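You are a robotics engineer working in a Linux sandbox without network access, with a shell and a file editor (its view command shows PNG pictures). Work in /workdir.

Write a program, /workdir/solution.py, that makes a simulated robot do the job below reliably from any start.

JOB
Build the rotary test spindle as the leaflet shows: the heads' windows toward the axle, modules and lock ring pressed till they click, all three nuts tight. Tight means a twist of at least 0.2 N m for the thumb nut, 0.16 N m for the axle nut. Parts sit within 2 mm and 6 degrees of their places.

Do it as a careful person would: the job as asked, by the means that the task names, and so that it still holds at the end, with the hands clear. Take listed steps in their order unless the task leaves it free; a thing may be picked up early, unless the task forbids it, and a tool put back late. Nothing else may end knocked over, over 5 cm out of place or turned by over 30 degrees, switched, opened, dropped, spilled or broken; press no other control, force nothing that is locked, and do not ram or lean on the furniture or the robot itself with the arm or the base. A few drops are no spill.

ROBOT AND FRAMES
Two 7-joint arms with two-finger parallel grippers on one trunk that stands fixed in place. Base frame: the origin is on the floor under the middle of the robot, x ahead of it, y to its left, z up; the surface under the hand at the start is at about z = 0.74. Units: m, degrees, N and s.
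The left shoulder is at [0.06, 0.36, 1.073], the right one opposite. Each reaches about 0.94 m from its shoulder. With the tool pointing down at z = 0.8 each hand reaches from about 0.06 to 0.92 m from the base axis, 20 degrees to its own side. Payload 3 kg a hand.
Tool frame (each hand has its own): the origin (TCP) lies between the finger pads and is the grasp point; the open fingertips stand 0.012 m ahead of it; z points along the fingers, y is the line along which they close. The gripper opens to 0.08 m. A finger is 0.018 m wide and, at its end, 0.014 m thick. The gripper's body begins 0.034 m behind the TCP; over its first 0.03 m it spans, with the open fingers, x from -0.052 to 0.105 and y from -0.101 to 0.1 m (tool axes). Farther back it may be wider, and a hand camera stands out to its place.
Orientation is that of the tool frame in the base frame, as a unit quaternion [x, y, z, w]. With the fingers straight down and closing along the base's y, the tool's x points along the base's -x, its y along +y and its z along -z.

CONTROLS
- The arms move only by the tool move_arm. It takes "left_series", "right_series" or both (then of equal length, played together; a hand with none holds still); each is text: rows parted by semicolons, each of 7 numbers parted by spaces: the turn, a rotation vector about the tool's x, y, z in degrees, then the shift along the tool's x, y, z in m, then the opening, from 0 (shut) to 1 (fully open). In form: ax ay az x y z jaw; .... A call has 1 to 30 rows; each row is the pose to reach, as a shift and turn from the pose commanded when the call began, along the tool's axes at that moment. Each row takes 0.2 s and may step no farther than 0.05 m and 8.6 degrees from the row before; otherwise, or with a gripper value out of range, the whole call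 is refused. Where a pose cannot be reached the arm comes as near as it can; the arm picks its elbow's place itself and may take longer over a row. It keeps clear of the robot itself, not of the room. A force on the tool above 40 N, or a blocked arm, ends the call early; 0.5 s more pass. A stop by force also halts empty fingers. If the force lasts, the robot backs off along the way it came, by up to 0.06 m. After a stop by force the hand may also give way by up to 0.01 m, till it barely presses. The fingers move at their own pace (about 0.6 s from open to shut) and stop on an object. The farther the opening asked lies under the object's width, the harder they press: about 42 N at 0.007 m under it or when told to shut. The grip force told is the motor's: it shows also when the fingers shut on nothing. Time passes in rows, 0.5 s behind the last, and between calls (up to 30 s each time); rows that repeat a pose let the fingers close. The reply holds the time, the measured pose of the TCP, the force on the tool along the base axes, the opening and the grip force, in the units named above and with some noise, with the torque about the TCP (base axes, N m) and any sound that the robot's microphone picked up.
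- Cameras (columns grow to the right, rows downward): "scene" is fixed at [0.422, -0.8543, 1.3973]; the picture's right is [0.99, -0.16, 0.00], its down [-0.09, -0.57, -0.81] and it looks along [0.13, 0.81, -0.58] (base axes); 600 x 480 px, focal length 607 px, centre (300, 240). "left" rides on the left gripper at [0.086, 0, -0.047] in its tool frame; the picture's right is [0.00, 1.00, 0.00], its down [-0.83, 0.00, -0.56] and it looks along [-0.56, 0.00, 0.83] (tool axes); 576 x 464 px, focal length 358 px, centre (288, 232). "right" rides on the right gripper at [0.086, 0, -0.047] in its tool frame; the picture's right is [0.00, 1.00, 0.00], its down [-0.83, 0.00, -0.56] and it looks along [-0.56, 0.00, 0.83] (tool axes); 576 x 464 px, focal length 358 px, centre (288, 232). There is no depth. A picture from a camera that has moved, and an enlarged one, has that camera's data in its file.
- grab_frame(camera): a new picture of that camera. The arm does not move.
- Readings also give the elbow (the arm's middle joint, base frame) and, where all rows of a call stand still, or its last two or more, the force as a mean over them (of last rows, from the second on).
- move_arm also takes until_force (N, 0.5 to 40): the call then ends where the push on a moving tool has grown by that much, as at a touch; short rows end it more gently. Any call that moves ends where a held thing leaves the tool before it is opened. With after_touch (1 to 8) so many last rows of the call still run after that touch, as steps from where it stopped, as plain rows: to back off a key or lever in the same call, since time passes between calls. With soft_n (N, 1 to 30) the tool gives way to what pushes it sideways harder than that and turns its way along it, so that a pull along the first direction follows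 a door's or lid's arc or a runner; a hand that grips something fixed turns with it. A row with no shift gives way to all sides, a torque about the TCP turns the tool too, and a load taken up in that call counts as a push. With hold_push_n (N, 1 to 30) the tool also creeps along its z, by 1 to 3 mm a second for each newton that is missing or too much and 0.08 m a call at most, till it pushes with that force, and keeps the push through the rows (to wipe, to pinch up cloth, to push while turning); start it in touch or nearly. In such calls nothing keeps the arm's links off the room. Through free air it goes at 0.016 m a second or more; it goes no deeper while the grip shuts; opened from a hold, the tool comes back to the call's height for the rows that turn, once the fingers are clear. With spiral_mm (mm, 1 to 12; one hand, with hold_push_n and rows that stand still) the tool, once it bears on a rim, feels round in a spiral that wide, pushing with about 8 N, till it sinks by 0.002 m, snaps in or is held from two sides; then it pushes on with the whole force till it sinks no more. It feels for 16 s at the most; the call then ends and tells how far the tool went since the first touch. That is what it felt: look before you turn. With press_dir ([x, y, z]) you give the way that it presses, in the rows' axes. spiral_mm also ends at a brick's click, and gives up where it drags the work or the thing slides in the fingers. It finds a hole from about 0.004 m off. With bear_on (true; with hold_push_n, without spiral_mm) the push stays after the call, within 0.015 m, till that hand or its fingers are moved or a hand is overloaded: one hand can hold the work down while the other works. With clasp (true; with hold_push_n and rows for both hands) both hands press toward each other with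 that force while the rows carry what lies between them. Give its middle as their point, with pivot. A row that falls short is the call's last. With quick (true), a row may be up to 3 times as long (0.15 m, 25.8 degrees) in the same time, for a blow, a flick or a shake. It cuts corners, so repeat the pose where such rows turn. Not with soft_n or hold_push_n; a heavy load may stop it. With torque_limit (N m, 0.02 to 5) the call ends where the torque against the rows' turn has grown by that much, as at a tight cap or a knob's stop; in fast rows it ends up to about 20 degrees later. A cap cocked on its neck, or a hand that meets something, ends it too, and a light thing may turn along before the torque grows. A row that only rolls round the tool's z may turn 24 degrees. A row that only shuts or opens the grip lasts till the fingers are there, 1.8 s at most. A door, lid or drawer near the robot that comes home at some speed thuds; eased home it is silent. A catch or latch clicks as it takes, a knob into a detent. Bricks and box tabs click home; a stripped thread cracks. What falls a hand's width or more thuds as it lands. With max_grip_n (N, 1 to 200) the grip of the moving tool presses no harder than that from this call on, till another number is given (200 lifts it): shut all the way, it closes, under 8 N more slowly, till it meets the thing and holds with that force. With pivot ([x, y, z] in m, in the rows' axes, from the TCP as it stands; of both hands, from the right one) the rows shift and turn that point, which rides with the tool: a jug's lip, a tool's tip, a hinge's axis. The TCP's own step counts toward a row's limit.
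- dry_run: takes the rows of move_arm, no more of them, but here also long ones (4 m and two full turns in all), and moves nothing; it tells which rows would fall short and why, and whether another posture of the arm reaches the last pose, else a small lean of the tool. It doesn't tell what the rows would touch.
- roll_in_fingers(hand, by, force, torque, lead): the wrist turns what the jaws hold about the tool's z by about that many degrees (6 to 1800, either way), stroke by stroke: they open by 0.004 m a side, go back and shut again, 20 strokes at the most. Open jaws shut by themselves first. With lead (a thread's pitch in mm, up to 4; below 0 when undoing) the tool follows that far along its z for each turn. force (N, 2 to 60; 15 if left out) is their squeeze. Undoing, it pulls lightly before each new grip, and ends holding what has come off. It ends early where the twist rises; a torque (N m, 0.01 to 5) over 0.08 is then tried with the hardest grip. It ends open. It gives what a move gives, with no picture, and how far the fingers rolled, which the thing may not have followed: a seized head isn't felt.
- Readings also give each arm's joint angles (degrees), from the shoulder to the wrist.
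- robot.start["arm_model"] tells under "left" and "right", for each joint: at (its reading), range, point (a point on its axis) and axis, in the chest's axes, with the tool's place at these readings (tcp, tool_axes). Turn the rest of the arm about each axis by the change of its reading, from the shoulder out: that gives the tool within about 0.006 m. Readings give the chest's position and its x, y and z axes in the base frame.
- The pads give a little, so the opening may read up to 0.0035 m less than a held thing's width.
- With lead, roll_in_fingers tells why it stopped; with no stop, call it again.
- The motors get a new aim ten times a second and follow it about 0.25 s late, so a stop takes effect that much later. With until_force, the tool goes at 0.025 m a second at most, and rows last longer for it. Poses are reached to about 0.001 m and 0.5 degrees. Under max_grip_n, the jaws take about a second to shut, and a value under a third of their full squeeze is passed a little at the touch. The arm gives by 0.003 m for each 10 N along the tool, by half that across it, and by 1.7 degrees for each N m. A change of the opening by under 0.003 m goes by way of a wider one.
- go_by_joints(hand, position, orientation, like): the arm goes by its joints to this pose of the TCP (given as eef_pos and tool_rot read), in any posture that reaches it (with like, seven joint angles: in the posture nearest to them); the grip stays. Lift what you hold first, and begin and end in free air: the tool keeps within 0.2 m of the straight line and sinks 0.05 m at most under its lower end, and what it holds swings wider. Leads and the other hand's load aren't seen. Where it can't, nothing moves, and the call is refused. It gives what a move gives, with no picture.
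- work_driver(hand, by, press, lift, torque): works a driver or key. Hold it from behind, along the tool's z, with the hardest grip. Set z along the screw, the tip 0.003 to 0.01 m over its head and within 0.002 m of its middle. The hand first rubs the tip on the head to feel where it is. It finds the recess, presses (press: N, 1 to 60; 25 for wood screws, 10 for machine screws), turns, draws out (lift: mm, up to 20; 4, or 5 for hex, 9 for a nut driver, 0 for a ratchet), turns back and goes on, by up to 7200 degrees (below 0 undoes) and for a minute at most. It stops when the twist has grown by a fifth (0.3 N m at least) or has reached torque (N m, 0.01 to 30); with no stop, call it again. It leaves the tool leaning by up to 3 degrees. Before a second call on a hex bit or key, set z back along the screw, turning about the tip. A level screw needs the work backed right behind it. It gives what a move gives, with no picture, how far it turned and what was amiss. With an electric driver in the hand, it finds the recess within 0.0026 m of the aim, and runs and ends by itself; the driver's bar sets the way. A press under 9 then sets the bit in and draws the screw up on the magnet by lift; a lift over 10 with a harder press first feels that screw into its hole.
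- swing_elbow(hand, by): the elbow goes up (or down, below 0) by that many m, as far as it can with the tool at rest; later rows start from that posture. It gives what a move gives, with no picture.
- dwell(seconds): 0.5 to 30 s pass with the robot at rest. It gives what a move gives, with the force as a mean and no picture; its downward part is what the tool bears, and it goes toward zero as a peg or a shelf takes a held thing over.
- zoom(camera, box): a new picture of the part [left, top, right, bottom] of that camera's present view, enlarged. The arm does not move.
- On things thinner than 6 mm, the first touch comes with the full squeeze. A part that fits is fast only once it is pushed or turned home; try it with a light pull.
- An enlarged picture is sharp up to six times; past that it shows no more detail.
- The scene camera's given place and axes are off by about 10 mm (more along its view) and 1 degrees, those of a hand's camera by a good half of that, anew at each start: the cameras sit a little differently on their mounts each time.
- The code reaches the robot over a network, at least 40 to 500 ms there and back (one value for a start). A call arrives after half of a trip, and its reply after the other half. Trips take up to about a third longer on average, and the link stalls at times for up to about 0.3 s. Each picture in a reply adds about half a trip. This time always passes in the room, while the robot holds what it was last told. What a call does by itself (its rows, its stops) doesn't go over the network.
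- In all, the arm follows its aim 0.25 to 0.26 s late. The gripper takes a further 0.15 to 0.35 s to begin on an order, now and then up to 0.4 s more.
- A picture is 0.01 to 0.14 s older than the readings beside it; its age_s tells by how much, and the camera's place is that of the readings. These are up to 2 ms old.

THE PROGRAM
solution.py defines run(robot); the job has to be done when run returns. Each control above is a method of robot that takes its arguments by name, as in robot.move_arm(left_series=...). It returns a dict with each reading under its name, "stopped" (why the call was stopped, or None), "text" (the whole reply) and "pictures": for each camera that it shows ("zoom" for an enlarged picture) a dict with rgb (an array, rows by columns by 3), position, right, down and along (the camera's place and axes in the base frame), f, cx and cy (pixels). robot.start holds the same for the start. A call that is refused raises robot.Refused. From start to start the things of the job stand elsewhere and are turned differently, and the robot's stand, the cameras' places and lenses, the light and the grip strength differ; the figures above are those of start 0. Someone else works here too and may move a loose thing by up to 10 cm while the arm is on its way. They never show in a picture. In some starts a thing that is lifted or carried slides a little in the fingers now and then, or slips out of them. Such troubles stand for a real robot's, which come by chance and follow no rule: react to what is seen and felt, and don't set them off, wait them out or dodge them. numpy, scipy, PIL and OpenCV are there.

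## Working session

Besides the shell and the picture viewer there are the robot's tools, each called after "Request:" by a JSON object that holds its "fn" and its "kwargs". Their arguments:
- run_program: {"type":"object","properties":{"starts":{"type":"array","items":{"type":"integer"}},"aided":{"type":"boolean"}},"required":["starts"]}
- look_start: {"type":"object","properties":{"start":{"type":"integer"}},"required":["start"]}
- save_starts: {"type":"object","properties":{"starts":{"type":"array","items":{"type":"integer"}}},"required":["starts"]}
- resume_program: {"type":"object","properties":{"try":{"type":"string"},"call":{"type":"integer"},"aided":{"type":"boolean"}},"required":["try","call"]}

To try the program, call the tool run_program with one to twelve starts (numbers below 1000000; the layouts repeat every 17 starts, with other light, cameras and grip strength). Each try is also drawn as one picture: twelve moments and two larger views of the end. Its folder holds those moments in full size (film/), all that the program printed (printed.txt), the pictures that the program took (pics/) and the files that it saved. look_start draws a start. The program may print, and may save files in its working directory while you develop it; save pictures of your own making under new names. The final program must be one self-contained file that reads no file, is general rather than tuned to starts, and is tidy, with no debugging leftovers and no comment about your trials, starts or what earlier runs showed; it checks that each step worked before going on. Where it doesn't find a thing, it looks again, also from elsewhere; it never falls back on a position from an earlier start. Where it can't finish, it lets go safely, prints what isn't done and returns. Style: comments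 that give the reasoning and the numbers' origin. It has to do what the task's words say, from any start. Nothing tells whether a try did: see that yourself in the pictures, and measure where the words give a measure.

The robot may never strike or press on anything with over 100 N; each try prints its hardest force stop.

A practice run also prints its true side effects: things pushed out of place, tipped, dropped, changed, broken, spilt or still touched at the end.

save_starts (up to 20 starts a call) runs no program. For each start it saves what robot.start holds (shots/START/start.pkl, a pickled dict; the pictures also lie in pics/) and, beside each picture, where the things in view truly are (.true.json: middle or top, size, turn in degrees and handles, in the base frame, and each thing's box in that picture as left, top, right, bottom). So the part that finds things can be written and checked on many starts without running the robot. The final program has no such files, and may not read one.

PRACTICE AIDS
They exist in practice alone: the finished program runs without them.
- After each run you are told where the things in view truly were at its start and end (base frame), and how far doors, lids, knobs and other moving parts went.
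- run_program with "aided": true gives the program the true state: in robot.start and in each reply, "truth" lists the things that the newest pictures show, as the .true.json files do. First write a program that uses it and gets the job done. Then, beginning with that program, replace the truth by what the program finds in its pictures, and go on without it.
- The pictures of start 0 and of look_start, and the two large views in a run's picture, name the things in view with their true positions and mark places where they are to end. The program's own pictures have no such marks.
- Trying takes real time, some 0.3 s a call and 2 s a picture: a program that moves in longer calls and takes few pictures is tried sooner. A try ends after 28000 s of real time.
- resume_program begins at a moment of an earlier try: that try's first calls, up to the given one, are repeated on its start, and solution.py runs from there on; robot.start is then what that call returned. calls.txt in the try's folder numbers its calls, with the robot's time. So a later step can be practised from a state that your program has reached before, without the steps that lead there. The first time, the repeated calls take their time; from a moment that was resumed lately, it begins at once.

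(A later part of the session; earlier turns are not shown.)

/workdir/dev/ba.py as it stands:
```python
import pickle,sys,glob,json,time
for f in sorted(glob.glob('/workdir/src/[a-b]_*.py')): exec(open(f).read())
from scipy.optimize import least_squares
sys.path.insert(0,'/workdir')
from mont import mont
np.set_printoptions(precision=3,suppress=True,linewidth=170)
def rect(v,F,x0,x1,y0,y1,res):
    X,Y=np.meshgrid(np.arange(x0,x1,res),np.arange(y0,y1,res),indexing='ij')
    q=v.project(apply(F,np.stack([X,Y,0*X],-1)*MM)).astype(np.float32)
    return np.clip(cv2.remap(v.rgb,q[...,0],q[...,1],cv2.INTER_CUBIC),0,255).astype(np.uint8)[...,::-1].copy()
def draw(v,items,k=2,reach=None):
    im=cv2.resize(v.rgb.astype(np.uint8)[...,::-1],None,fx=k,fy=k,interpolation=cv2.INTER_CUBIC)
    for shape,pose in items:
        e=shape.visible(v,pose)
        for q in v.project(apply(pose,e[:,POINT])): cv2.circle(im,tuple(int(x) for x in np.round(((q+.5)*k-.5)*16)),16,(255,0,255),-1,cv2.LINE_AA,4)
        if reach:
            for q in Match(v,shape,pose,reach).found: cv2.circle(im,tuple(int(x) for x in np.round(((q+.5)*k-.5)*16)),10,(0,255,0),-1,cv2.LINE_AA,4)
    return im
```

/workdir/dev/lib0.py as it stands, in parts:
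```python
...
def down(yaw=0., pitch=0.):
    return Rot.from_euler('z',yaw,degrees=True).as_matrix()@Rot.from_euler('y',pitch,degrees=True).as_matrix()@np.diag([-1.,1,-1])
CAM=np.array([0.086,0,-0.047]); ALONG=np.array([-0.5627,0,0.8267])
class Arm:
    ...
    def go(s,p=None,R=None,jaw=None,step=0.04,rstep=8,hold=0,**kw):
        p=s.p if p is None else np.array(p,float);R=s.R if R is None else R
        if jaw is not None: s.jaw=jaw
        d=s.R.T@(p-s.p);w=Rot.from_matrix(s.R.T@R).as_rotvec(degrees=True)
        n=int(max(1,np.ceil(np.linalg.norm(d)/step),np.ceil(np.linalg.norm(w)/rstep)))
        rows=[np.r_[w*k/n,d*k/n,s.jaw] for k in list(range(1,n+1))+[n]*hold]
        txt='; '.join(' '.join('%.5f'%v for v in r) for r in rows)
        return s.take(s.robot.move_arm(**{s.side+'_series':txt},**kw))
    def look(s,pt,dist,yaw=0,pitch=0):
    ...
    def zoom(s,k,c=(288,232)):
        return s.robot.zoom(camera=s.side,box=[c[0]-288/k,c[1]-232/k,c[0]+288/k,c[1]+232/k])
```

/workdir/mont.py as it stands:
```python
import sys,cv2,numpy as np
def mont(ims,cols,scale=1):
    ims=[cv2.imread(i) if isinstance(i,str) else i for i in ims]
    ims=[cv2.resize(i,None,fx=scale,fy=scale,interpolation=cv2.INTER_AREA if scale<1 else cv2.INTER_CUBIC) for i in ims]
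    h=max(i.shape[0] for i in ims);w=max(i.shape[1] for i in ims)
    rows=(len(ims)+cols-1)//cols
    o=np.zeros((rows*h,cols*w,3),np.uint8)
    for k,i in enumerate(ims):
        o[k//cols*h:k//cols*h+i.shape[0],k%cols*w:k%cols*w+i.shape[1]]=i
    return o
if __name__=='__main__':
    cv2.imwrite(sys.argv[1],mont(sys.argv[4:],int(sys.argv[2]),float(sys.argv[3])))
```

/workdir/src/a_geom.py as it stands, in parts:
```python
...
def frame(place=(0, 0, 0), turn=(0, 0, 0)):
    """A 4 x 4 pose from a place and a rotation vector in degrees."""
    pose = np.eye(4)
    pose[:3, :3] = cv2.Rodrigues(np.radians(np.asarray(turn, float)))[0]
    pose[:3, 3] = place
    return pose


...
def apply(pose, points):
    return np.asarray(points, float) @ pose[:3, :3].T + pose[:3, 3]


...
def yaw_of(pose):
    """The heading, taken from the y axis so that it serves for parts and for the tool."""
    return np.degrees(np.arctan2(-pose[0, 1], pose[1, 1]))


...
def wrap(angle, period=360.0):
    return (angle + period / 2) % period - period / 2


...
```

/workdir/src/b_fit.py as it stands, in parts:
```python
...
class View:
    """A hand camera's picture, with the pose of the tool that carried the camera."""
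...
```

View /workdir/v/a.jpg

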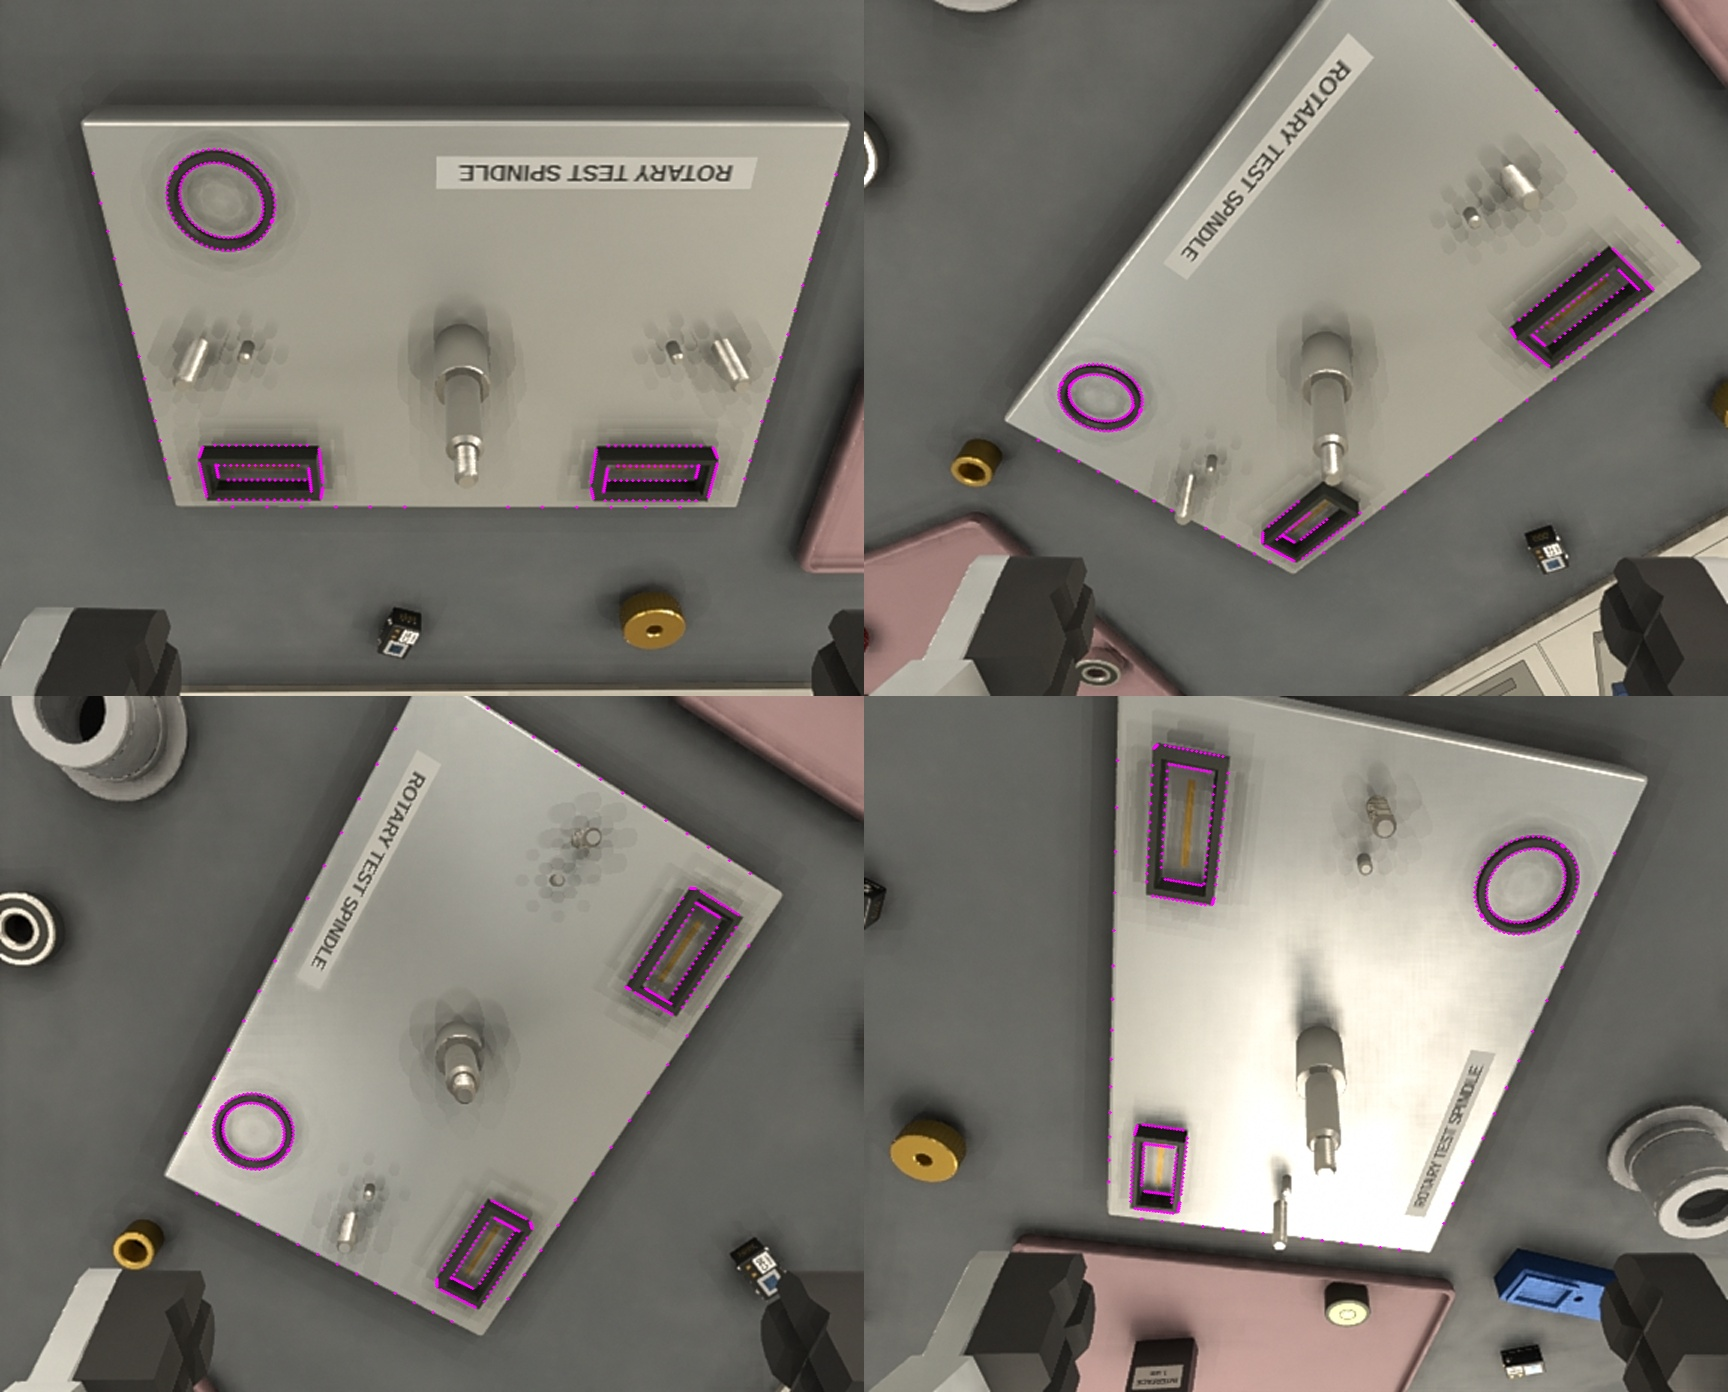

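```bash
cd /workdir; cat dev/lib0.py - > solution.py <<'E'
def run(robot):
    L=Arm(robot,'left');A=Arm(robot,'right');D=[]
    def shot(a,k=1,c=(288,232),tag=''):
        r=a.zoom(k,c) if k>1 else robot.grab_frame(camera=a.side)
        p=list(r['pictures'].values())[0];D.append(dict(p,side=a.side,p=a.p,R=a.R,tag=tag,w=a.w,other=(L.p,L.R)))
    def aim(a,pt,dist,ang,yaw,k,tag,pitch=0):
        R=down(yaw,pitch);d=Rot.from_euler('z',yaw,degrees=True).apply([np.sin(np.radians(ang)),0,-np.cos(np.radians(ang))])
        off=np.array([0.5,4.3,3.8] if a is A else [5,2,-2.4])*1e-3
        a.go(np.array(pt)-d*dist-R@(CAM+off),R)
        shot(a,k,(288,np.clip(232+358*np.tan(np.radians(ang-34.24+pitch)),232/k,464-232/k)),tag)
    L.go([0.45,0.4,1.05])
    C=np.array([0.61,0.03,0.756])
    aim(A,C+[0,0,0.03],0.25,80,0,4,'axle',-40)
    aim(A,C+[0,-0.072,0.01],0.25,70,0,6,'stud',-30)
    A.go(A.p+[0,0,0.05])
    aim(A,C+[0,0,0.04],0.2,8,0,5,'axle')
    aim(A,C+[0,-0.072,0.01],0.2,8,0,6,'stud')
    for n,p,k in [('bearing',[0.455,-0.013,0.744],6),('spacer',[0.543,-0.107,0.746],6),('hub',[0.456,0.065,0.757],3.5),('disc',[0.602,-0.366,0.75],2),('ring',[0.532,-0.273,0.749],4),('axlenut',[0.622,-0.272,0.753],6)]:
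        aim(A,p,0.18,15,0,k,n);aim(A,p,0.3,74,0,min(6,k*1.8),n,-25);A.go(A.p+[0,0,0.05])
    A.go([0.5,-0.3,1.0],down())
    for n,p,k in [('bracket',[0.463,0.154,0.747],3.3),('head',[0.458,0.223,0.745],6),('level',[0.566,0.18,0.75],6),('nut',[0.59,0.351,0.751],6),('module',[0.65,0.242,0.76],5)]:
        aim(L,p,0.18,10,0,k,n);aim(L,p,0.2,50,-70,k*1.3 if k<4 else k,n);aim(L,p,0.3,72,0,6,n,-25);L.go(L.p+[0,0,0.05])
    L.go([0.6,0.03,1.1],down(0,0));shot(L,tag='leaflet')
    L.go([0.68,0.33,1.0],down(-60,-10));shot(L,tag='leaflet')
    A.go([0.5,-0.2,0.86],down(90,-50))
    L.go([0.5,0.15,0.86],down(0));shot(A,1.3,tag='hand')
    L.go([0.5,0.15,0.86],down(90));shot(A,1.3,tag='hand')
    pickle.dump(D,open('D.pkl','wb'))
E
sed -i 's/0.3,74,0/0.4,74,0/; s/0.3,72,0/0.4,73,0/; s/k\*1.8/k*2.4/; s/0.25,80,0,4/0.4,76,0,6/; s/0.25,70,0,6/0.4,73,0,6/' solution.py
```

```text
(no output)
```

Request:
{"fn": "run_program", "kwargs": {"starts": [1]}}

```text
start 1: the program ran to its end; ended at 110 s after 85 calls; force stops 0; side effects: none; picture: runs/005_start1/film.png
truly, at the start (base frame, m): head bracket middle [0.463, 0.154, 0.747], turned 172.0 degrees; read head middle [0.458, 0.223, 0.745], turned 29.0 degrees; ball bearing middle [0.657, -0.205, 0.748], turned 83.0 degrees; head bracket middle [0.807, 0.361, 0.747], turned 155.0 degrees; read head middle [0.766, 0.008, 0.745], turned 159.0 degrees; ball bearing middle [0.455, -0.013, 0.744], turned 72.0 degrees; bubble level middle [0.566, 0.18, 0.75], turned -171.0 degrees; bearing spacer middle [0.543, -0.107, 0.746], turned -78.0 degrees; spindle hub middle [0.456, 0.065, 0.757], turned 135.0 degrees; code disc middle [0.602, -0.366, 0.75], turned -114.0 degrees; thumb nut middle [0.59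, 0.351, 0.751], turned 18.0 degrees; interface module middle [0.65, 0.242, 0.76], turned 16.0 degrees; thumb nut middle [0.752, 0.113, 0.747], turned -60.0 degrees; interface module middle [0.368, 0.111, 0.756], turned -159.0 degrees; lock ring middle [0.532, -0.273, 0.749], turned -155.0 degrees; axle nut middle [0.622, -0.272, 0.753], turned 138.0 degrees
truly, at the end (base frame, m): head bracket middle [0.463, 0.154, 0.747], turned 172.0 degrees; ball bearing middle [0.657, -0.205, 0.748], turned 83.0 degrees; head bracket middle [0.807, 0.361, 0.747], turned 155.0 degrees; read head middle [0.766, 0.008, 0.745], turned 159.0 degrees; ball bearing middle [0.455, -0.013, 0.744], turned 72.0 degrees; bubble level middle [0.566, 0.18, 0.75], turned -171.0 degrees; bearing spacer middle [0.543, -0.107, 0.746], turned -78.0 degrees; code disc middle [0.602, -0.366, 0.75], turned -114.0 degrees; thumb nut middle [0.59, 0.351, 0.751], turned 18.0 degrees; interface module middle [0.65, 0.242, 0.76], turned 16.0 degrees; thumb nut middle [0.752, 0.113, 0.747], turned -60.0 degrees; lock ring middle [0.532, -0.273, 0.749], turned -155.0 degrees; axle nut middle [0.622, -0.272, 0.753], turned 138.0 degrees; spindle base middle [0.61, 0.03, 0.778], turned -90.0 degrees; kitting tray middle [0.618, 0.301, 0.744], turned -90.0 degrees; kitting tray middle [0.597, -0.304, 0.744], turned -114.0 degrees
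```

```bash
cd /workdir; cat >> dev/ba.py <<'E'
def grid(im,x0,y0,res,step=5):
    im=im.copy();h,w=im.shape[:2]
    for x in np.arange(np.ceil(x0/step)*step,x0+h*res,step):
        r=int(round((x-x0)/res));cv2.putText(im,'%g'%x,(2,r+4),0,0.4,(0,255,255))
        for y in np.arange(np.ceil(y0/step)*step,y0+w*res,step):
            c=int(round((y-y0)/res));cv2.drawMarker(im,(c,r),(0,255,255),0,4)
    for y in np.arange(np.ceil(y0/step)*step,y0+w*res,step): cv2.putText(im,'%g'%y,(int((y-y0)/res)-8,10),0,0.4,(0,255,255))
    return im
def mnt(d,t):
    m=CAMERA@frame(turn=t);m[:3,3]+=np.array(d)*MM;return m
M1={'right':mnt([0.891,4.294,3.789],[-0.419,0.133,0.083]),'left':mnt([5.086,1.953,-2.412],[-0.168,-0.557,-0.533])}
E
cat > dev/t3.py <<'E'
exec(open('/workdir/dev/ba.py').read())
D=pickle.load(open('runs/005_start1/D.pkl','rb'))
V={}
for d in D: V.setdefault(d['tag'],[]).append(View(d,M1[d['side']]))
def side(v,p,h,w,res):
    F=frame(p,(0,90,0))
    return grid(rect(v,F,-h,h/5,-w,w,res),-h,-w,res)
ims=[side(V['axle'][0],[0.6096,0.0306,0.756],68,20,0.1),side(V['stud'][0],[0.6096,0.0306-0.07,0.756],34,20,0.05),side(V['hub'][1],[0.456,0.0655,0.74],48,27,0.07)]
a=np.hstack([i[:810] for i in ims])
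ims=[side(V[n][-1],p,24,18,0.055) for n,p in (('axlenut',[0.622,-0.272,0.744]),('nut',[0.59,0.351,0.744]),('level',[0.566,0.18,0.744]))]
b=np.hstack(ims);w=min(a.shape[1],b.shape[1])
cv2.imwrite('v/a.jpg',np.vstack([a[:,:w],np.clip(b[:,:w]*1.5,0,255).astype(np.uint8)]))
cv2.imwrite('v/b.jpg',mont([v.rgb.astype(np.uint8)[...,::-1] for v in V['leaflet']+V['hand']+V['bracket'][:2]+[V['hub'][0],V['axle'][1],V['disc'][1]]],3))
E
python3 dev/t3.py
```

```text
(no output)
```

View /workdir/v/a.jpg

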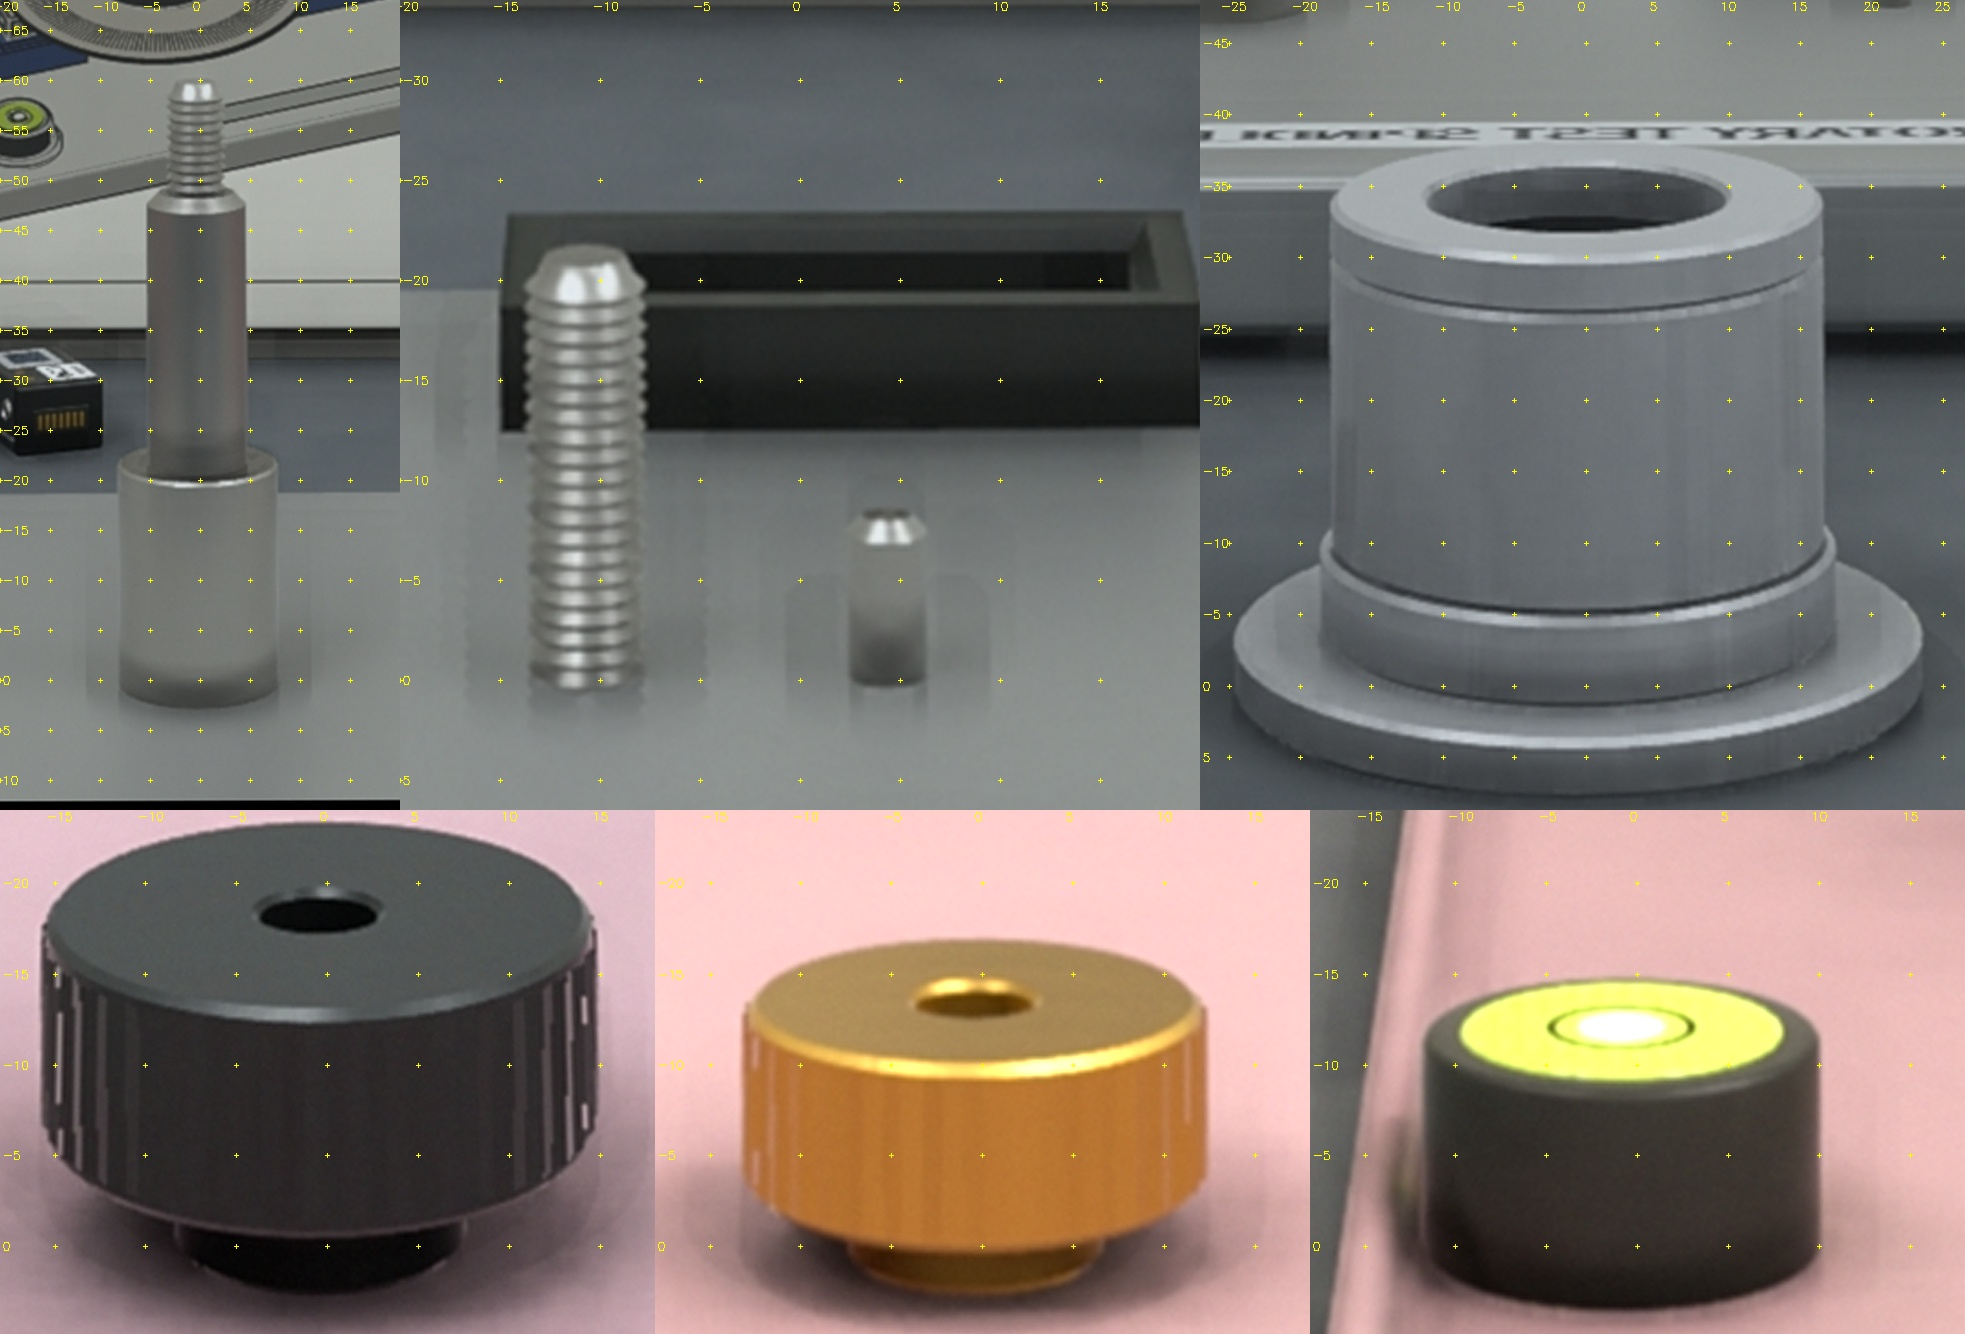

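View /workdir/v/b.jpg

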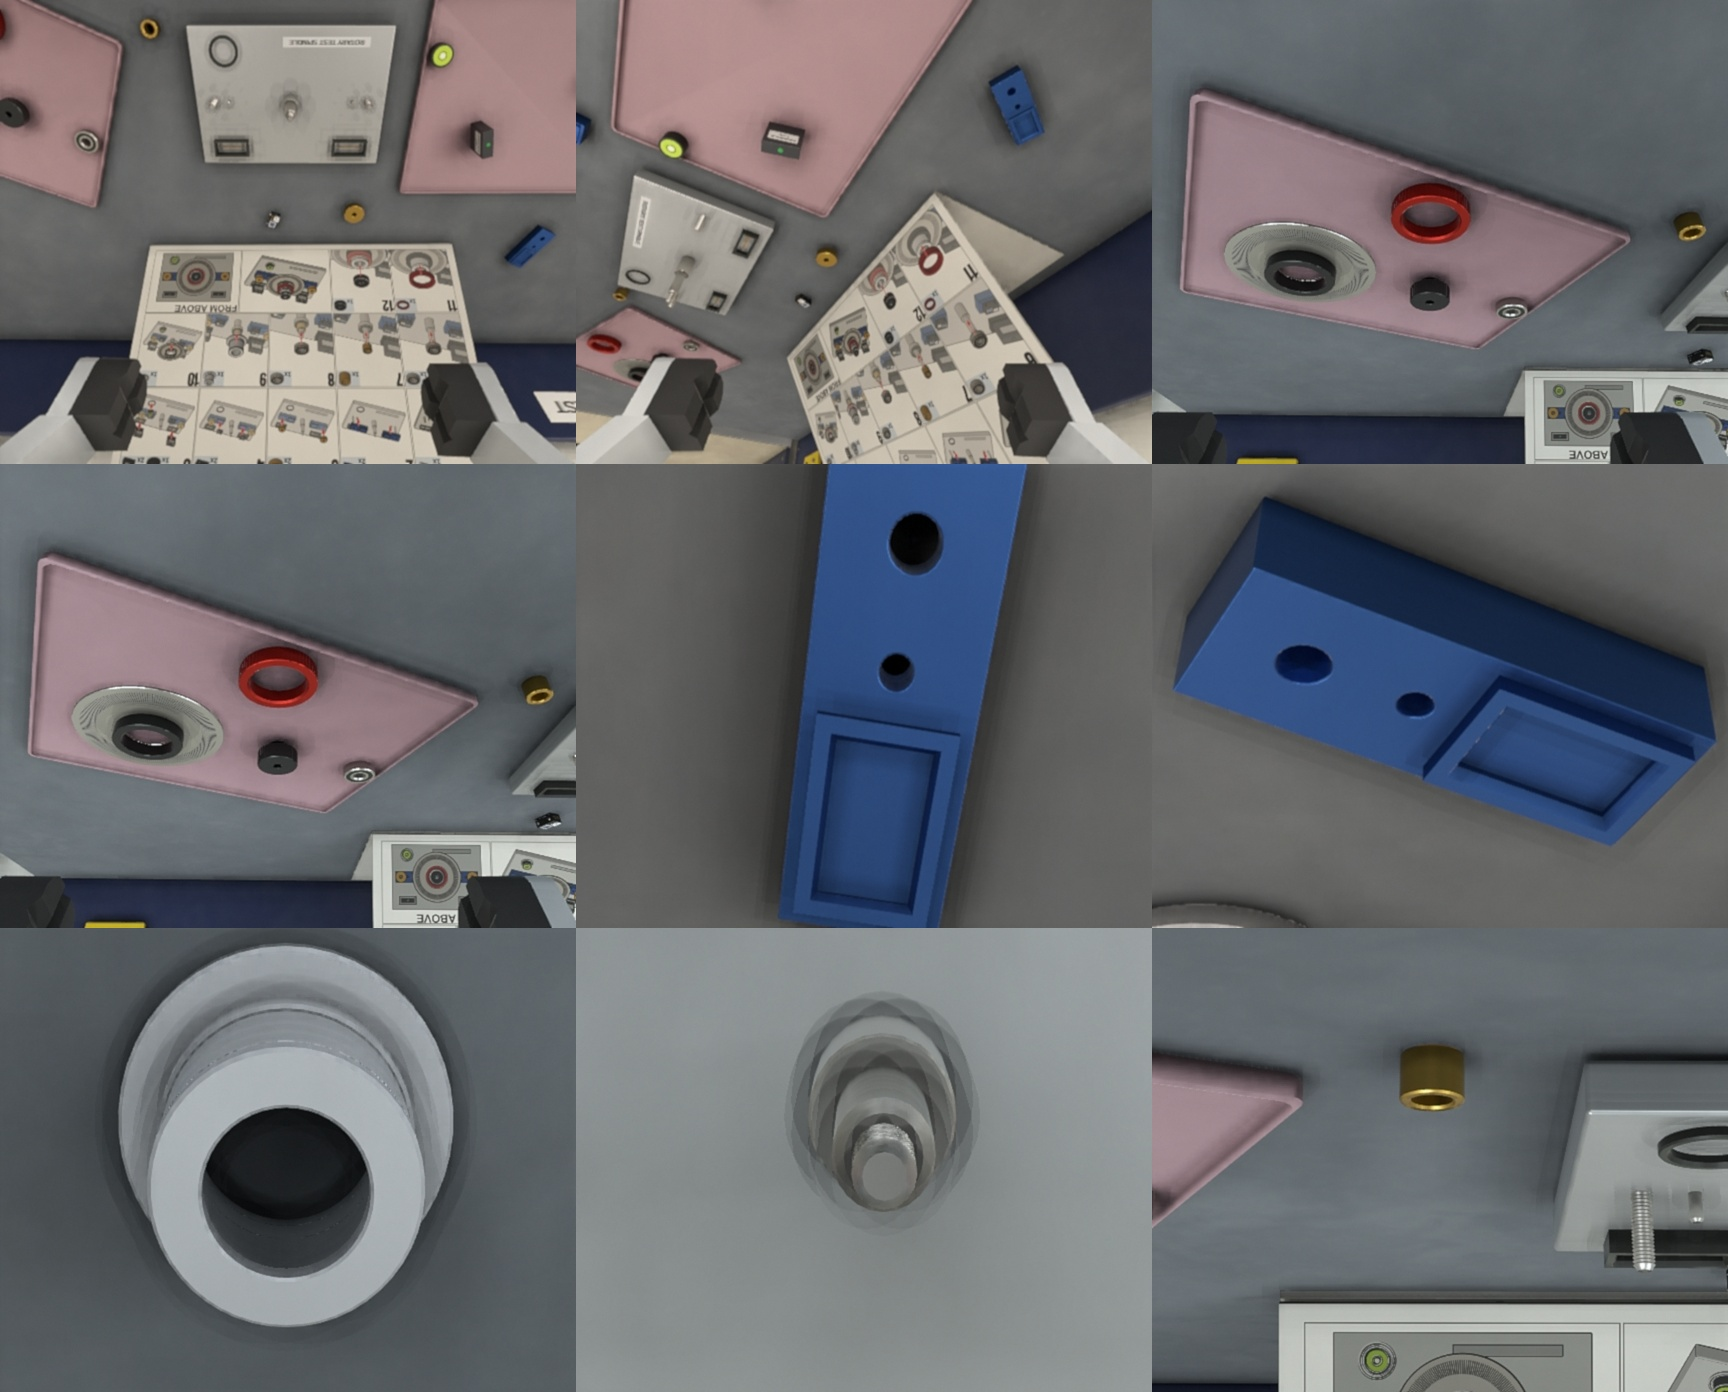

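```bash
cd /workdir; cat > dev/t4.py <<'E'
exec(open('/workdir/dev/ba.py').read())
D=pickle.load(open('runs/005_start1/D.pkl','rb'))
for d in D: print(d['side'],d['tag'],d['p'],d['R'][:,2].round(2),round(yaw_of(d['R'])))
E
python3 dev/t4.py; cat runs/005_start1/calls.txt | tr '\n' ';' | sed 's/move_arm/m/g'
```

```text
right axle [0.316 0.026 0.905] [ 0.65 -0.   -0.76] 0
right stud [ 0.322 -0.047  0.889] [ 0.5   0.01 -0.87] 1
right axle [0.669 0.024 0.95 ] [-0. -0. -1.] 0
right stud [ 0.668 -0.045  0.921] [-0.  0. -1.] 0
right bearing [ 0.496 -0.018  0.873] [ 0.   -0.01 -1.  ] 0
right bearing [ 0.167 -0.016  0.853] [ 0.42  0.   -0.91] 0
right spacer [ 0.582 -0.113  0.876] [-0. -0. -1.] 0
right spacer [ 0.278 -0.11   0.856] [ 0.4  -0.   -0.92] 0
right hub [0.496 0.061 0.887] [-0.01  0.   -1.  ] 0
right hub [0.168 0.062 0.863] [ 0.42 -0.01 -0.91] 0
right disc [0.176 0.057 0.892] [ 0.42 -0.   -0.91] 0
right disc [ 0.23  -0.109  0.88 ] [ 0.42 -0.   -0.91] 0
right ring [ 0.571 -0.276  0.879] [-0. -0. -1.] 0
right ring [ 0.296 -0.278  0.858] [ 0.37  0.   -0.93] 0
right axlenut [ 0.501 -0.278  0.873] [ 0.17  0.   -0.99] 0
right axlenut [ 0.396 -0.276  0.864] [ 0.33  0.   -0.94] 0
left bracket [0.522 0.151 0.875] [-0.  0. -1.] 0
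left bracket [0.441 0.212 0.826] [ 0. -0. -1.] -70
left bracket [0.184 0.153 0.859] [ 0.42  0.01 -0.91] 0
left head [0.439 0.204 0.88 ] [ 0.11 -0.   -0.99] 0
left head [0.433 0.281 0.824] [-0.  0. -1.] -70
left head [0.257 0.239 0.846] [ 0.31 -0.06 -0.95] -21
left level [0.465 0.204 0.883] [ 0.14 -0.01 -0.99] -9
left level [0.479 0.212 0.871] [ 0.12 -0.03 -0.99] -21
left level [0.286 0.178 0.861] [ 0.42 -0.   -0.91] 0
left nut [0.508 0.283 0.89 ] [ 0.17  0.   -0.98] 0
left nut [0.517 0.305 0.879] [ 0.16 -0.01 -0.99] -11
left nut [0.311 0.351 0.862] [ 0.43  0.   -0.9 ] 0
left module [0.412 0.322 0.906] [ 0.33  0.   -0.94] 0
left module [0.529 0.31  0.869] [ 0.16 -0.06 -0.99] -39
left module [0.412 0.257 0.869] [ 0.36 -0.03 -0.93] -10
left leaflet [0.6   0.03  1.098] [ 0.    0.01 -1.  ] 0
left leaflet [0.68  0.331 1.001] [ 0.09 -0.16 -0.98] -60
right hand [ 0.405 -0.274  0.914] [ 0.33  0.   -0.94] 1
right hand [ 0.405 -0.274  0.914] [ 0.33  0.   -0.94] 1
1 1.4 s m;2 5.3 s m;3 5.4 s zoom;4 6.4 s m;5 6.6 s zoom;6 7.6 s m;7 10.9 s m;8 11.0 s zoom;9 12.8 s m;10 12.9 s zoom;11 15.3 s m;12 15.4 s zoom;13 18.6 s m;14 18.7 s zoom;15 19.9 s m;16 22.9 s m;17 23.0 s zoom;18 25.5 s m;19 25.6 s zoom;20 26.4 s m;21 28.4 s m;22 28.5 s zoom;23 32.3 s m;24 32.4 s zoom;25 33.5 s m;26 34.4 s m;27 34.5 s zoom;28 38.2 s m;29 38.3 s zoom;30 39.5 s m;31 42.2 s m;32 42.3 s zoom;33 46.4 s m;34 46.5 s zoom;35 48.1 s m;36 50.2 s m;37 50.3 s zoom;38 52.3 s m;39 52.4 s zoom;40 54.2 s m;41 55.0 s m;42 57.2 s m;43 57.3 s zoom;44 59.7 s m;45 59.8 s zoom;46 63.6 s m;47 63.6 s zoom;48 65.4 s m;49 67.6 s m;50 67.8 s zoom;51 70.2 s m;52 70.3 s zoom;53 73.0 s m;54 73.1 s zoom;55 74.4 s m;56 76.6 s m;57 76.7 s zoom;58 77.7 s m;59 77.8 s zoom;60 80.2 s m;61 80.3 s zoom;62 81.4 s m;63 83.7 s m;64 83.8 s zoom;65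 85.0 s m;66 85.1 s zoom;67 87.1 s m;68 87.2 s zoom;69 88.2 s m;70 89.8 s m;71 89.8 s zoom;72 94.5 s m;73 94.6 s zoom;74 97.2 s m;75 97.3 s zoom;76 98.3 s m;77 100.8 s m;78 101.1 s grab_frame;79 103.6 s m;80 103.7 s grab_frame;81 104.5 s m;82 106.7 s m;83 106.8 s zoom;84 109.9 s m;85 110.0 s zoom;
```

View /workdir/runs/005_start1/film.png

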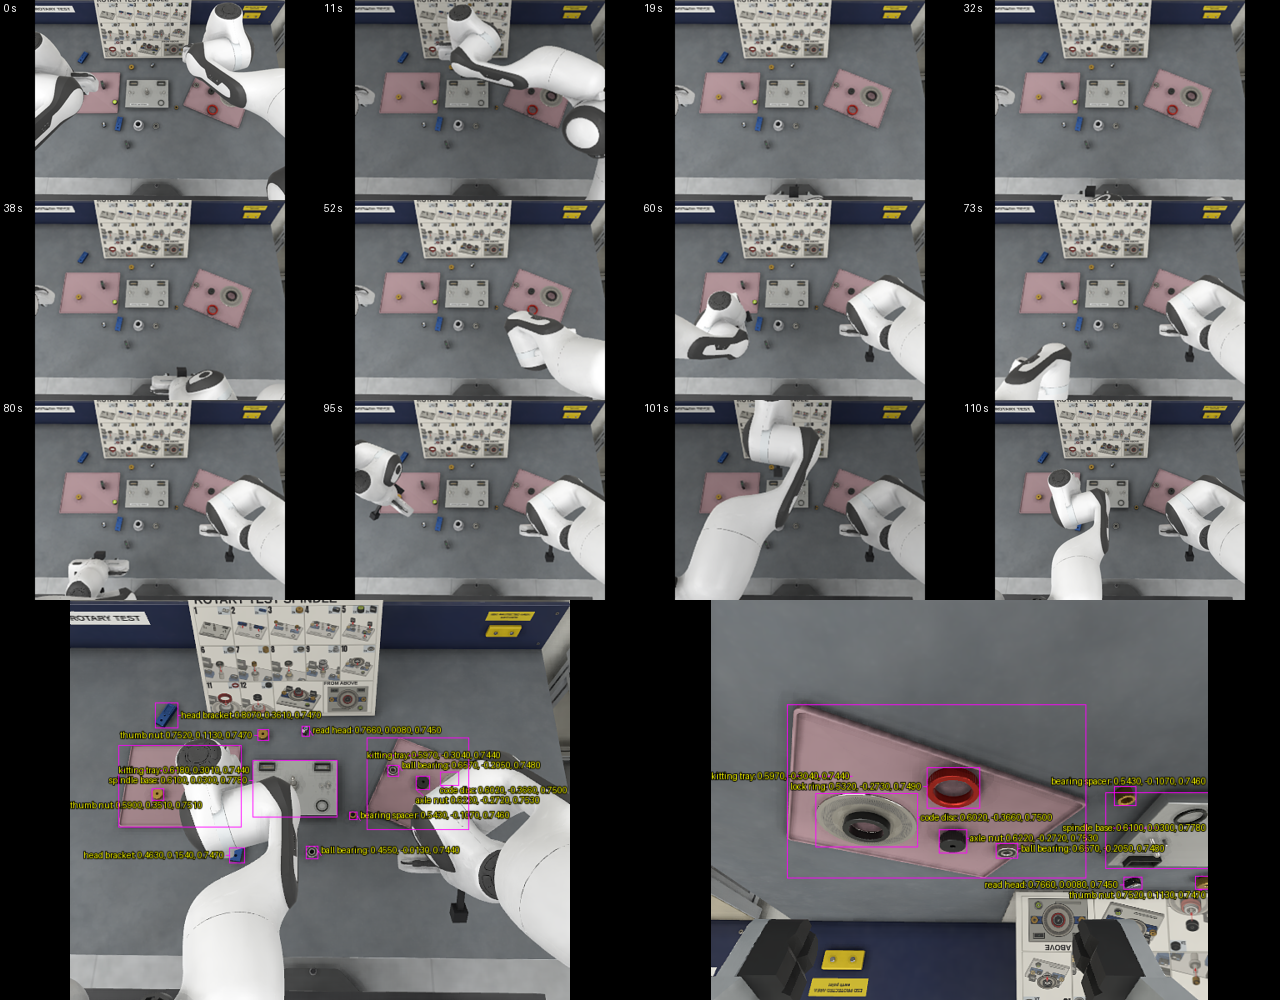

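```bash
cd /workdir; cat > dev/wrap.py <<'E'


# ---- development harness
import time as _time, pickle as _pickle, traceback as _tb
_STD=('stopped','text','clock','truth','pictures','chest position','chest axes','taken')
class _Log:
    def __init__(s,robot):
        s._r=robot;s.start=robot.start;s.Refused=robot.Refused;s.n=0;s.f=open('log.txt','w');s.truth=robot.start.get('truth')
        globals()['_LOG']=s
    def note(s,*a):
        print('   #',*a,file=s.f);s.f.flush()
    def __getattr__(s,name):
        fn=getattr(s._r,name)
        def call(**kw):
            s.n+=1
            k2={k:(('%d:'%(v.count(';')+1))+' '.join('%.4g'%(float(x)*(1e3 if 2<i<6 else 1)) for i,x in enumerate(v.split(';')[-1].split())) if k.endswith('series') else (np.round(v,3).tolist() if isinstance(v,(list,float)) else v)) for k,v in kw.items()}
            try: r=fn(**kw)
            except Exception as e:
                print(s.n,name,k2,'REFUSED',e,file=s.f);s.f.flush();raise
            if 'truth' in r: s.truth=r['truth']
            side='left' if ('left_series' in kw or kw.get('hand')=='left') else 'right' if ('right_series' in kw or kw.get('hand')=='right') else s.__dict__.get('side','left')
            s.side=side
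            ex=[l for l in r['text'].split('\n') if not l.startswith(('left_','right_','chest','clock','taken')) and 'joints allow' not in l and 'of its own' not in l]
            o=''
            if side+'_eef_pos' in r:
                from scipy.spatial.transform import Rotation as _R
                M=_R.from_quat(r[side+'_tool_rot']).as_matrix()
                o='t=%s p=%s yaw=%.1f z=%s F=%s T=%s w=%.1f g=%s q=%s'%(r.get('clock'),np.round(np.array(r[side+'_eef_pos'])*1e3,1).tolist(),np.degrees(np.arctan2(-M[0,1],M[1,1])),np.degrees(M[:2,2]).round(1).tolist(),r[side+'_force'],r[side+'_ft_torque'],r[side+'_gripper_width']*1e3,r[side+'_grasp_force'],[round(q) for q in r[side+'_joint angles']])
            print(s.n,name,' '.join('%s=%s'%(k.replace('_series',''),v) for k,v in k2.items()),'->',o.replace(', ',','),('STOP '+str(r['stopped'])) if r['stopped'] else '',' | '.join(ex),file=s.f);s.f.flush()
            return r
        return call
_run=run
def run(robot):
    t=_time.time()
    try: _run(_Log(robot))
    finally: _LOG.note('real time',round(_time.time()-t),'cpu',round(_time.process_time()))
E
python3 - <<'E'
s=open('solution.py').read()
s=s.replace("    r=a.zoom(k,c) if k>1","    if tag not in('hand',): return\n        r=a.zoom(k,c) if k>1")
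open('solution.py','w').write(s+open('dev/wrap.py').read())
E
```

```text
(no output)
```

Request:
{"fn": "run_program", "kwargs": {"starts": [1]}}

```text
start 1: the program ran to its end; ended at 108 s after 52 calls; force stops 0; side effects: none; picture: runs/006_start1/film.png
truly, at the start (base frame, m): head bracket middle [0.463, 0.154, 0.747], turned 172.0 degrees; read head middle [0.458, 0.223, 0.745], turned 29.0 degrees; ball bearing middle [0.657, -0.205, 0.748], turned 83.0 degrees; head bracket middle [0.807, 0.361, 0.747], turned 155.0 degrees; read head middle [0.766, 0.008, 0.745], turned 159.0 degrees; ball bearing middle [0.455, -0.013, 0.744], turned 72.0 degrees; bubble level middle [0.566, 0.18, 0.75], turned -171.0 degrees; bearing spacer middle [0.543, -0.107, 0.746], turned -78.0 degrees; spindle hub middle [0.456, 0.065, 0.757], turned 135.0 degrees; code disc middle [0.602, -0.366, 0.75], turned -114.0 degrees; thumb nut middle [0.59, 0.351, 0.751], turned 18.0 degrees; interface module middle [0.65, 0.242, 0.76], turned 16.0 degrees; thumb nut middle [0.752, 0.113, 0.747], turned -60.0 degrees; interface module middle [0.368, 0.111, 0.756], turned -159.0 degrees; lock ring middle [0.532, -0.273, 0.749], turned -155.0 degrees; axle nut middle [0.622, -0.272, 0.753], turned 138.0 degrees
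truly, at the end (base frame, m): head bracket middle [0.463, 0.154, 0.747], turned 172.0 degrees; read head middle [0.458, 0.223, 0.745], turned 29.0 degrees; ball bearing middle [0.657, -0.205, 0.748], turned 83.0 degrees; head bracket middle [0.807, 0.361, 0.747], turned 155.0 degrees; read head middle [0.766, 0.008, 0.745], turned 159.0 degrees; ball bearing middle [0.455, -0.013, 0.744], turned 72.0 degrees; bubble level middle [0.566, 0.18, 0.75], turned -171.0 degrees; bearing spacer middle [0.543, -0.107, 0.746], turned -78.0 degrees; spindle hub middle [0.456, 0.065, 0.757], turned 135.0 degrees; code disc middle [0.602, -0.366, 0.75], turned -114.0 degrees; thumb nut middle [0.59, 0.351, 0.751], turned 18.0 degrees; interface module middle [0.65, 0.242, 0.76], turned 16.0 degrees; thumb nut middle [0.752, 0.113, 0.747], turned -60.0 degrees; interface module middle [0.368, 0.111, 0.756], turned -159.0 degrees; lock ring middle [0.532, -0.273, 0.749], turned -155.0 degrees; axle nut middle [0.622, -0.272, 0.753], turned 138.0 degrees
```

```bash
cd /workdir; grep -n "STOP\|reach\|REFUSED" runs/006_start1/log.txt | cut -c1-520 | head -12; tail -1 runs/006_start1/log.txt
```

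```text
11:11 move_arm right=9:0.1 -25 0.4511 326.8 2.21 24.44 1 -> t=23.5 p=[279.6,-110.7,855.3] yaw=-0.2 z=[22.8,-0.0] F=[-0.3,-0.7,-0.1] T=[-0.01,0.01,0.01] w=79.7 g=0.0 q=[5,-10,40,168,-75,11,119]  right hand out of reach, approached as far as the arm can: row 9 (row 9: the arm would meet the robot's body; short by 0.025 m and 2.0 degrees)
12:12 move_arm right=2:0 0 0 -19.88 0.04 -45.88 1 -> t=24.3 p=[279.9,-110.6,856.4] yaw=-0.1 z=[22.8,-0.0] F=[-0.4,0.8,-0.2] T=[0.01,0.02,0.01] w=79.7 g=0.0 q=[6,-10,40,168,-74,11,118]  right hand out of reach, approached as far as the arm can: row 1 (row 1: the arm would meet the robot's body; short by 0.023 m and 0.0 degrees)
15:15 move_arm right=2:0 0 0 -21.36 -0.03 -45.21 1 -> t=31.8 p=[170.0,62.0,896.7] yaw=-0.1 z=[24.0,-0.1] F=[0.1,-0.5,-0.2] T=[-0.05,0.01,0.02] w=79.7 g=0.1 q=[164,0,-84,149,-46,36,119]  right hand out of reach, approached as far as the arm can: row 2 (row 2: joint 1, 7 at its end (1 is at the shoulder); short by 0.018 m and 0.0 degrees)
18:18 move_arm right=2:0 0 0 -21.27 -0.27 -45.25 1 -> t=41.7 p=[315.0,-369.1,869.3] yaw=-0.2 z=[24.4,-0.4] F=[-0.2,0.2,0.4] T=[-0.03,0.01,0.0] w=79.7 g=0.0 q=[164,19,-143,174,138,3,-115]  right hand out of reach, approached as far as the arm can: row 1 (row 1: joint 1, 4 at its end (1 is at the shoulder); short by 0.013 m and 0.0 degrees)
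20:20 move_arm right=9:0.06276 -24.77 -0.2505 327.1 -0.66 23.13 1 -> t=47.7 p=[293.8,-280.5,858.3] yaw=-0.2 z=[21.1,-0.2] F=[0.5,0.2,-0.7] T=[0.03,0.03,0.01] w=79.7 g=0.0 q=[164,19,-109,174,127,0,-71]  right hand out of reach, approached as far as the arm can: row 8 (row 8: joint 1, 4 at its end (1 is at the shoulder); short by 0.013 m and 1.0 degrees)
21:21 move_arm right=2:0 0 0 -18.38 -0.18 -46.5 1 -> t=49.3 p=[295.1,-279.0,858.0] yaw=-0.0 z=[20.8,-0.2] F=[0.0,0.0,-0.3] T=[0.02,0.0,0.0] w=79.7 g=0.0 q=[164,18,-109,174,126,0,-70]  right hand out of reach, approached as far as the arm can: row 1 (row 1: joint 1, 4 at its end (1 is at the shoulder); short by 0.025 m and 0.0 degrees)
22:22 move_arm right=10:-0.2304 21.32 0 -351 2.87 109.4 1 -> t=51.4 p=[501.9,-276.3,873.2] yaw=0.0 z=[9.7,0.1] F=[-0.6,-0.3,0.3] T=[0.0,0.01,-0.01] w=79.7 g=0.1 q=[164,-25,-144,121,147,-33,-137]  right hand out of reach, approached as far as the arm can: row 6 (row 6: joint 1, 6 at its end (1 is at the shoulder); short by 0.013 m and 1.0 degrees)
23:23 move_arm right=5:0.1123 -15.24 -0.02488 167.4 0 -16.07 1 -> t=53.2 p=[395.1,-277.1,864.0] yaw=0.4 z=[19.0,0.2] F=[0.5,0.5,0.3] T=[-0.02,-0.03,0.0] w=79.7 g=0.0 q=[165,-1,-130,162,97,-12,-64]  right hand out of reach, approached as far as the arm can: row 4 (row 4: joint 1 at its end (1 is at the shoulder); short by 0.028 m and 3.0 degrees)
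25:25 move_arm right=4:0 19.34 0.2302 -126 -24.26 -47.65 1 -> t=56.4 p=[397.5,-275.7,914.1] yaw=0.3 z=[19.0,0.1] F=[0.3,0.0,-0.7] T=[-0.05,0.02,0.0] w=79.7 g=0.0 q=[164,3,-142,146,165,-19,-145]  right hand out of reach, approached as far as the arm can: row 1 (row 1: joint 1, 5 at its end (1 is at the shoulder); short by 0.033 m and 5.0 degrees)
30:30 move_arm left=9:-0.3466 24.96 -0.1155 -287 69.87 171.8 1 -> t=71.8 p=[438.6,205.2,880.0] yaw=-0.2 z=[6.1,-0.0] F=[0.8,0.1,0.1] T=[-0.02,0.04,0.03] w=80.1 g=0.0 q=[10,19,18,125,165,-33,-141]  left hand out of reach, approached as far as the arm can: row 7 (row 7: joint 5, 6 at its end (1 is at the shoulder); short by 0.005 m and 1.0 degrees)
32:32 move_arm left=10:-15.39 -21.79 -68.85 29.37 -260.4 -31.44 1 -> t=76.8 p=[257.5,239.0,846.1] yaw=-20.8 z=[17.4,-3.2] F=[0.2,1.0,0.3] T=[-0.04,0.0,-0.02] w=80.1 g=0.1 q=[-8,-12,68,170,144,-4,-105]  left hand out of reach, approached as far as the arm can: row 8 (row 8: the arm would meet the robot's body; short by 0.028 m and 8.0 degrees)
34:34 move_arm left=10:0.1158 18.06 -21.42 -342 74.7 132.1 1 -> t=80.2 p=[466.0,204.0,883.7] yaw=-9.2 z=[8.1,-0.8] F=[0.4,-0.1,-0.1] T=[-0.02,0.05,0.04] w=80.1 g=0.2 q=[8,20,18,121,164,-33,-151]  left hand out of reach, approached as far as the arm can: row 6 (row 6: joint 5, 6 at its end (1 is at the shoulder); short by 0.013 m and 1.0 degrees)
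   # real time 93 cpu 0
```

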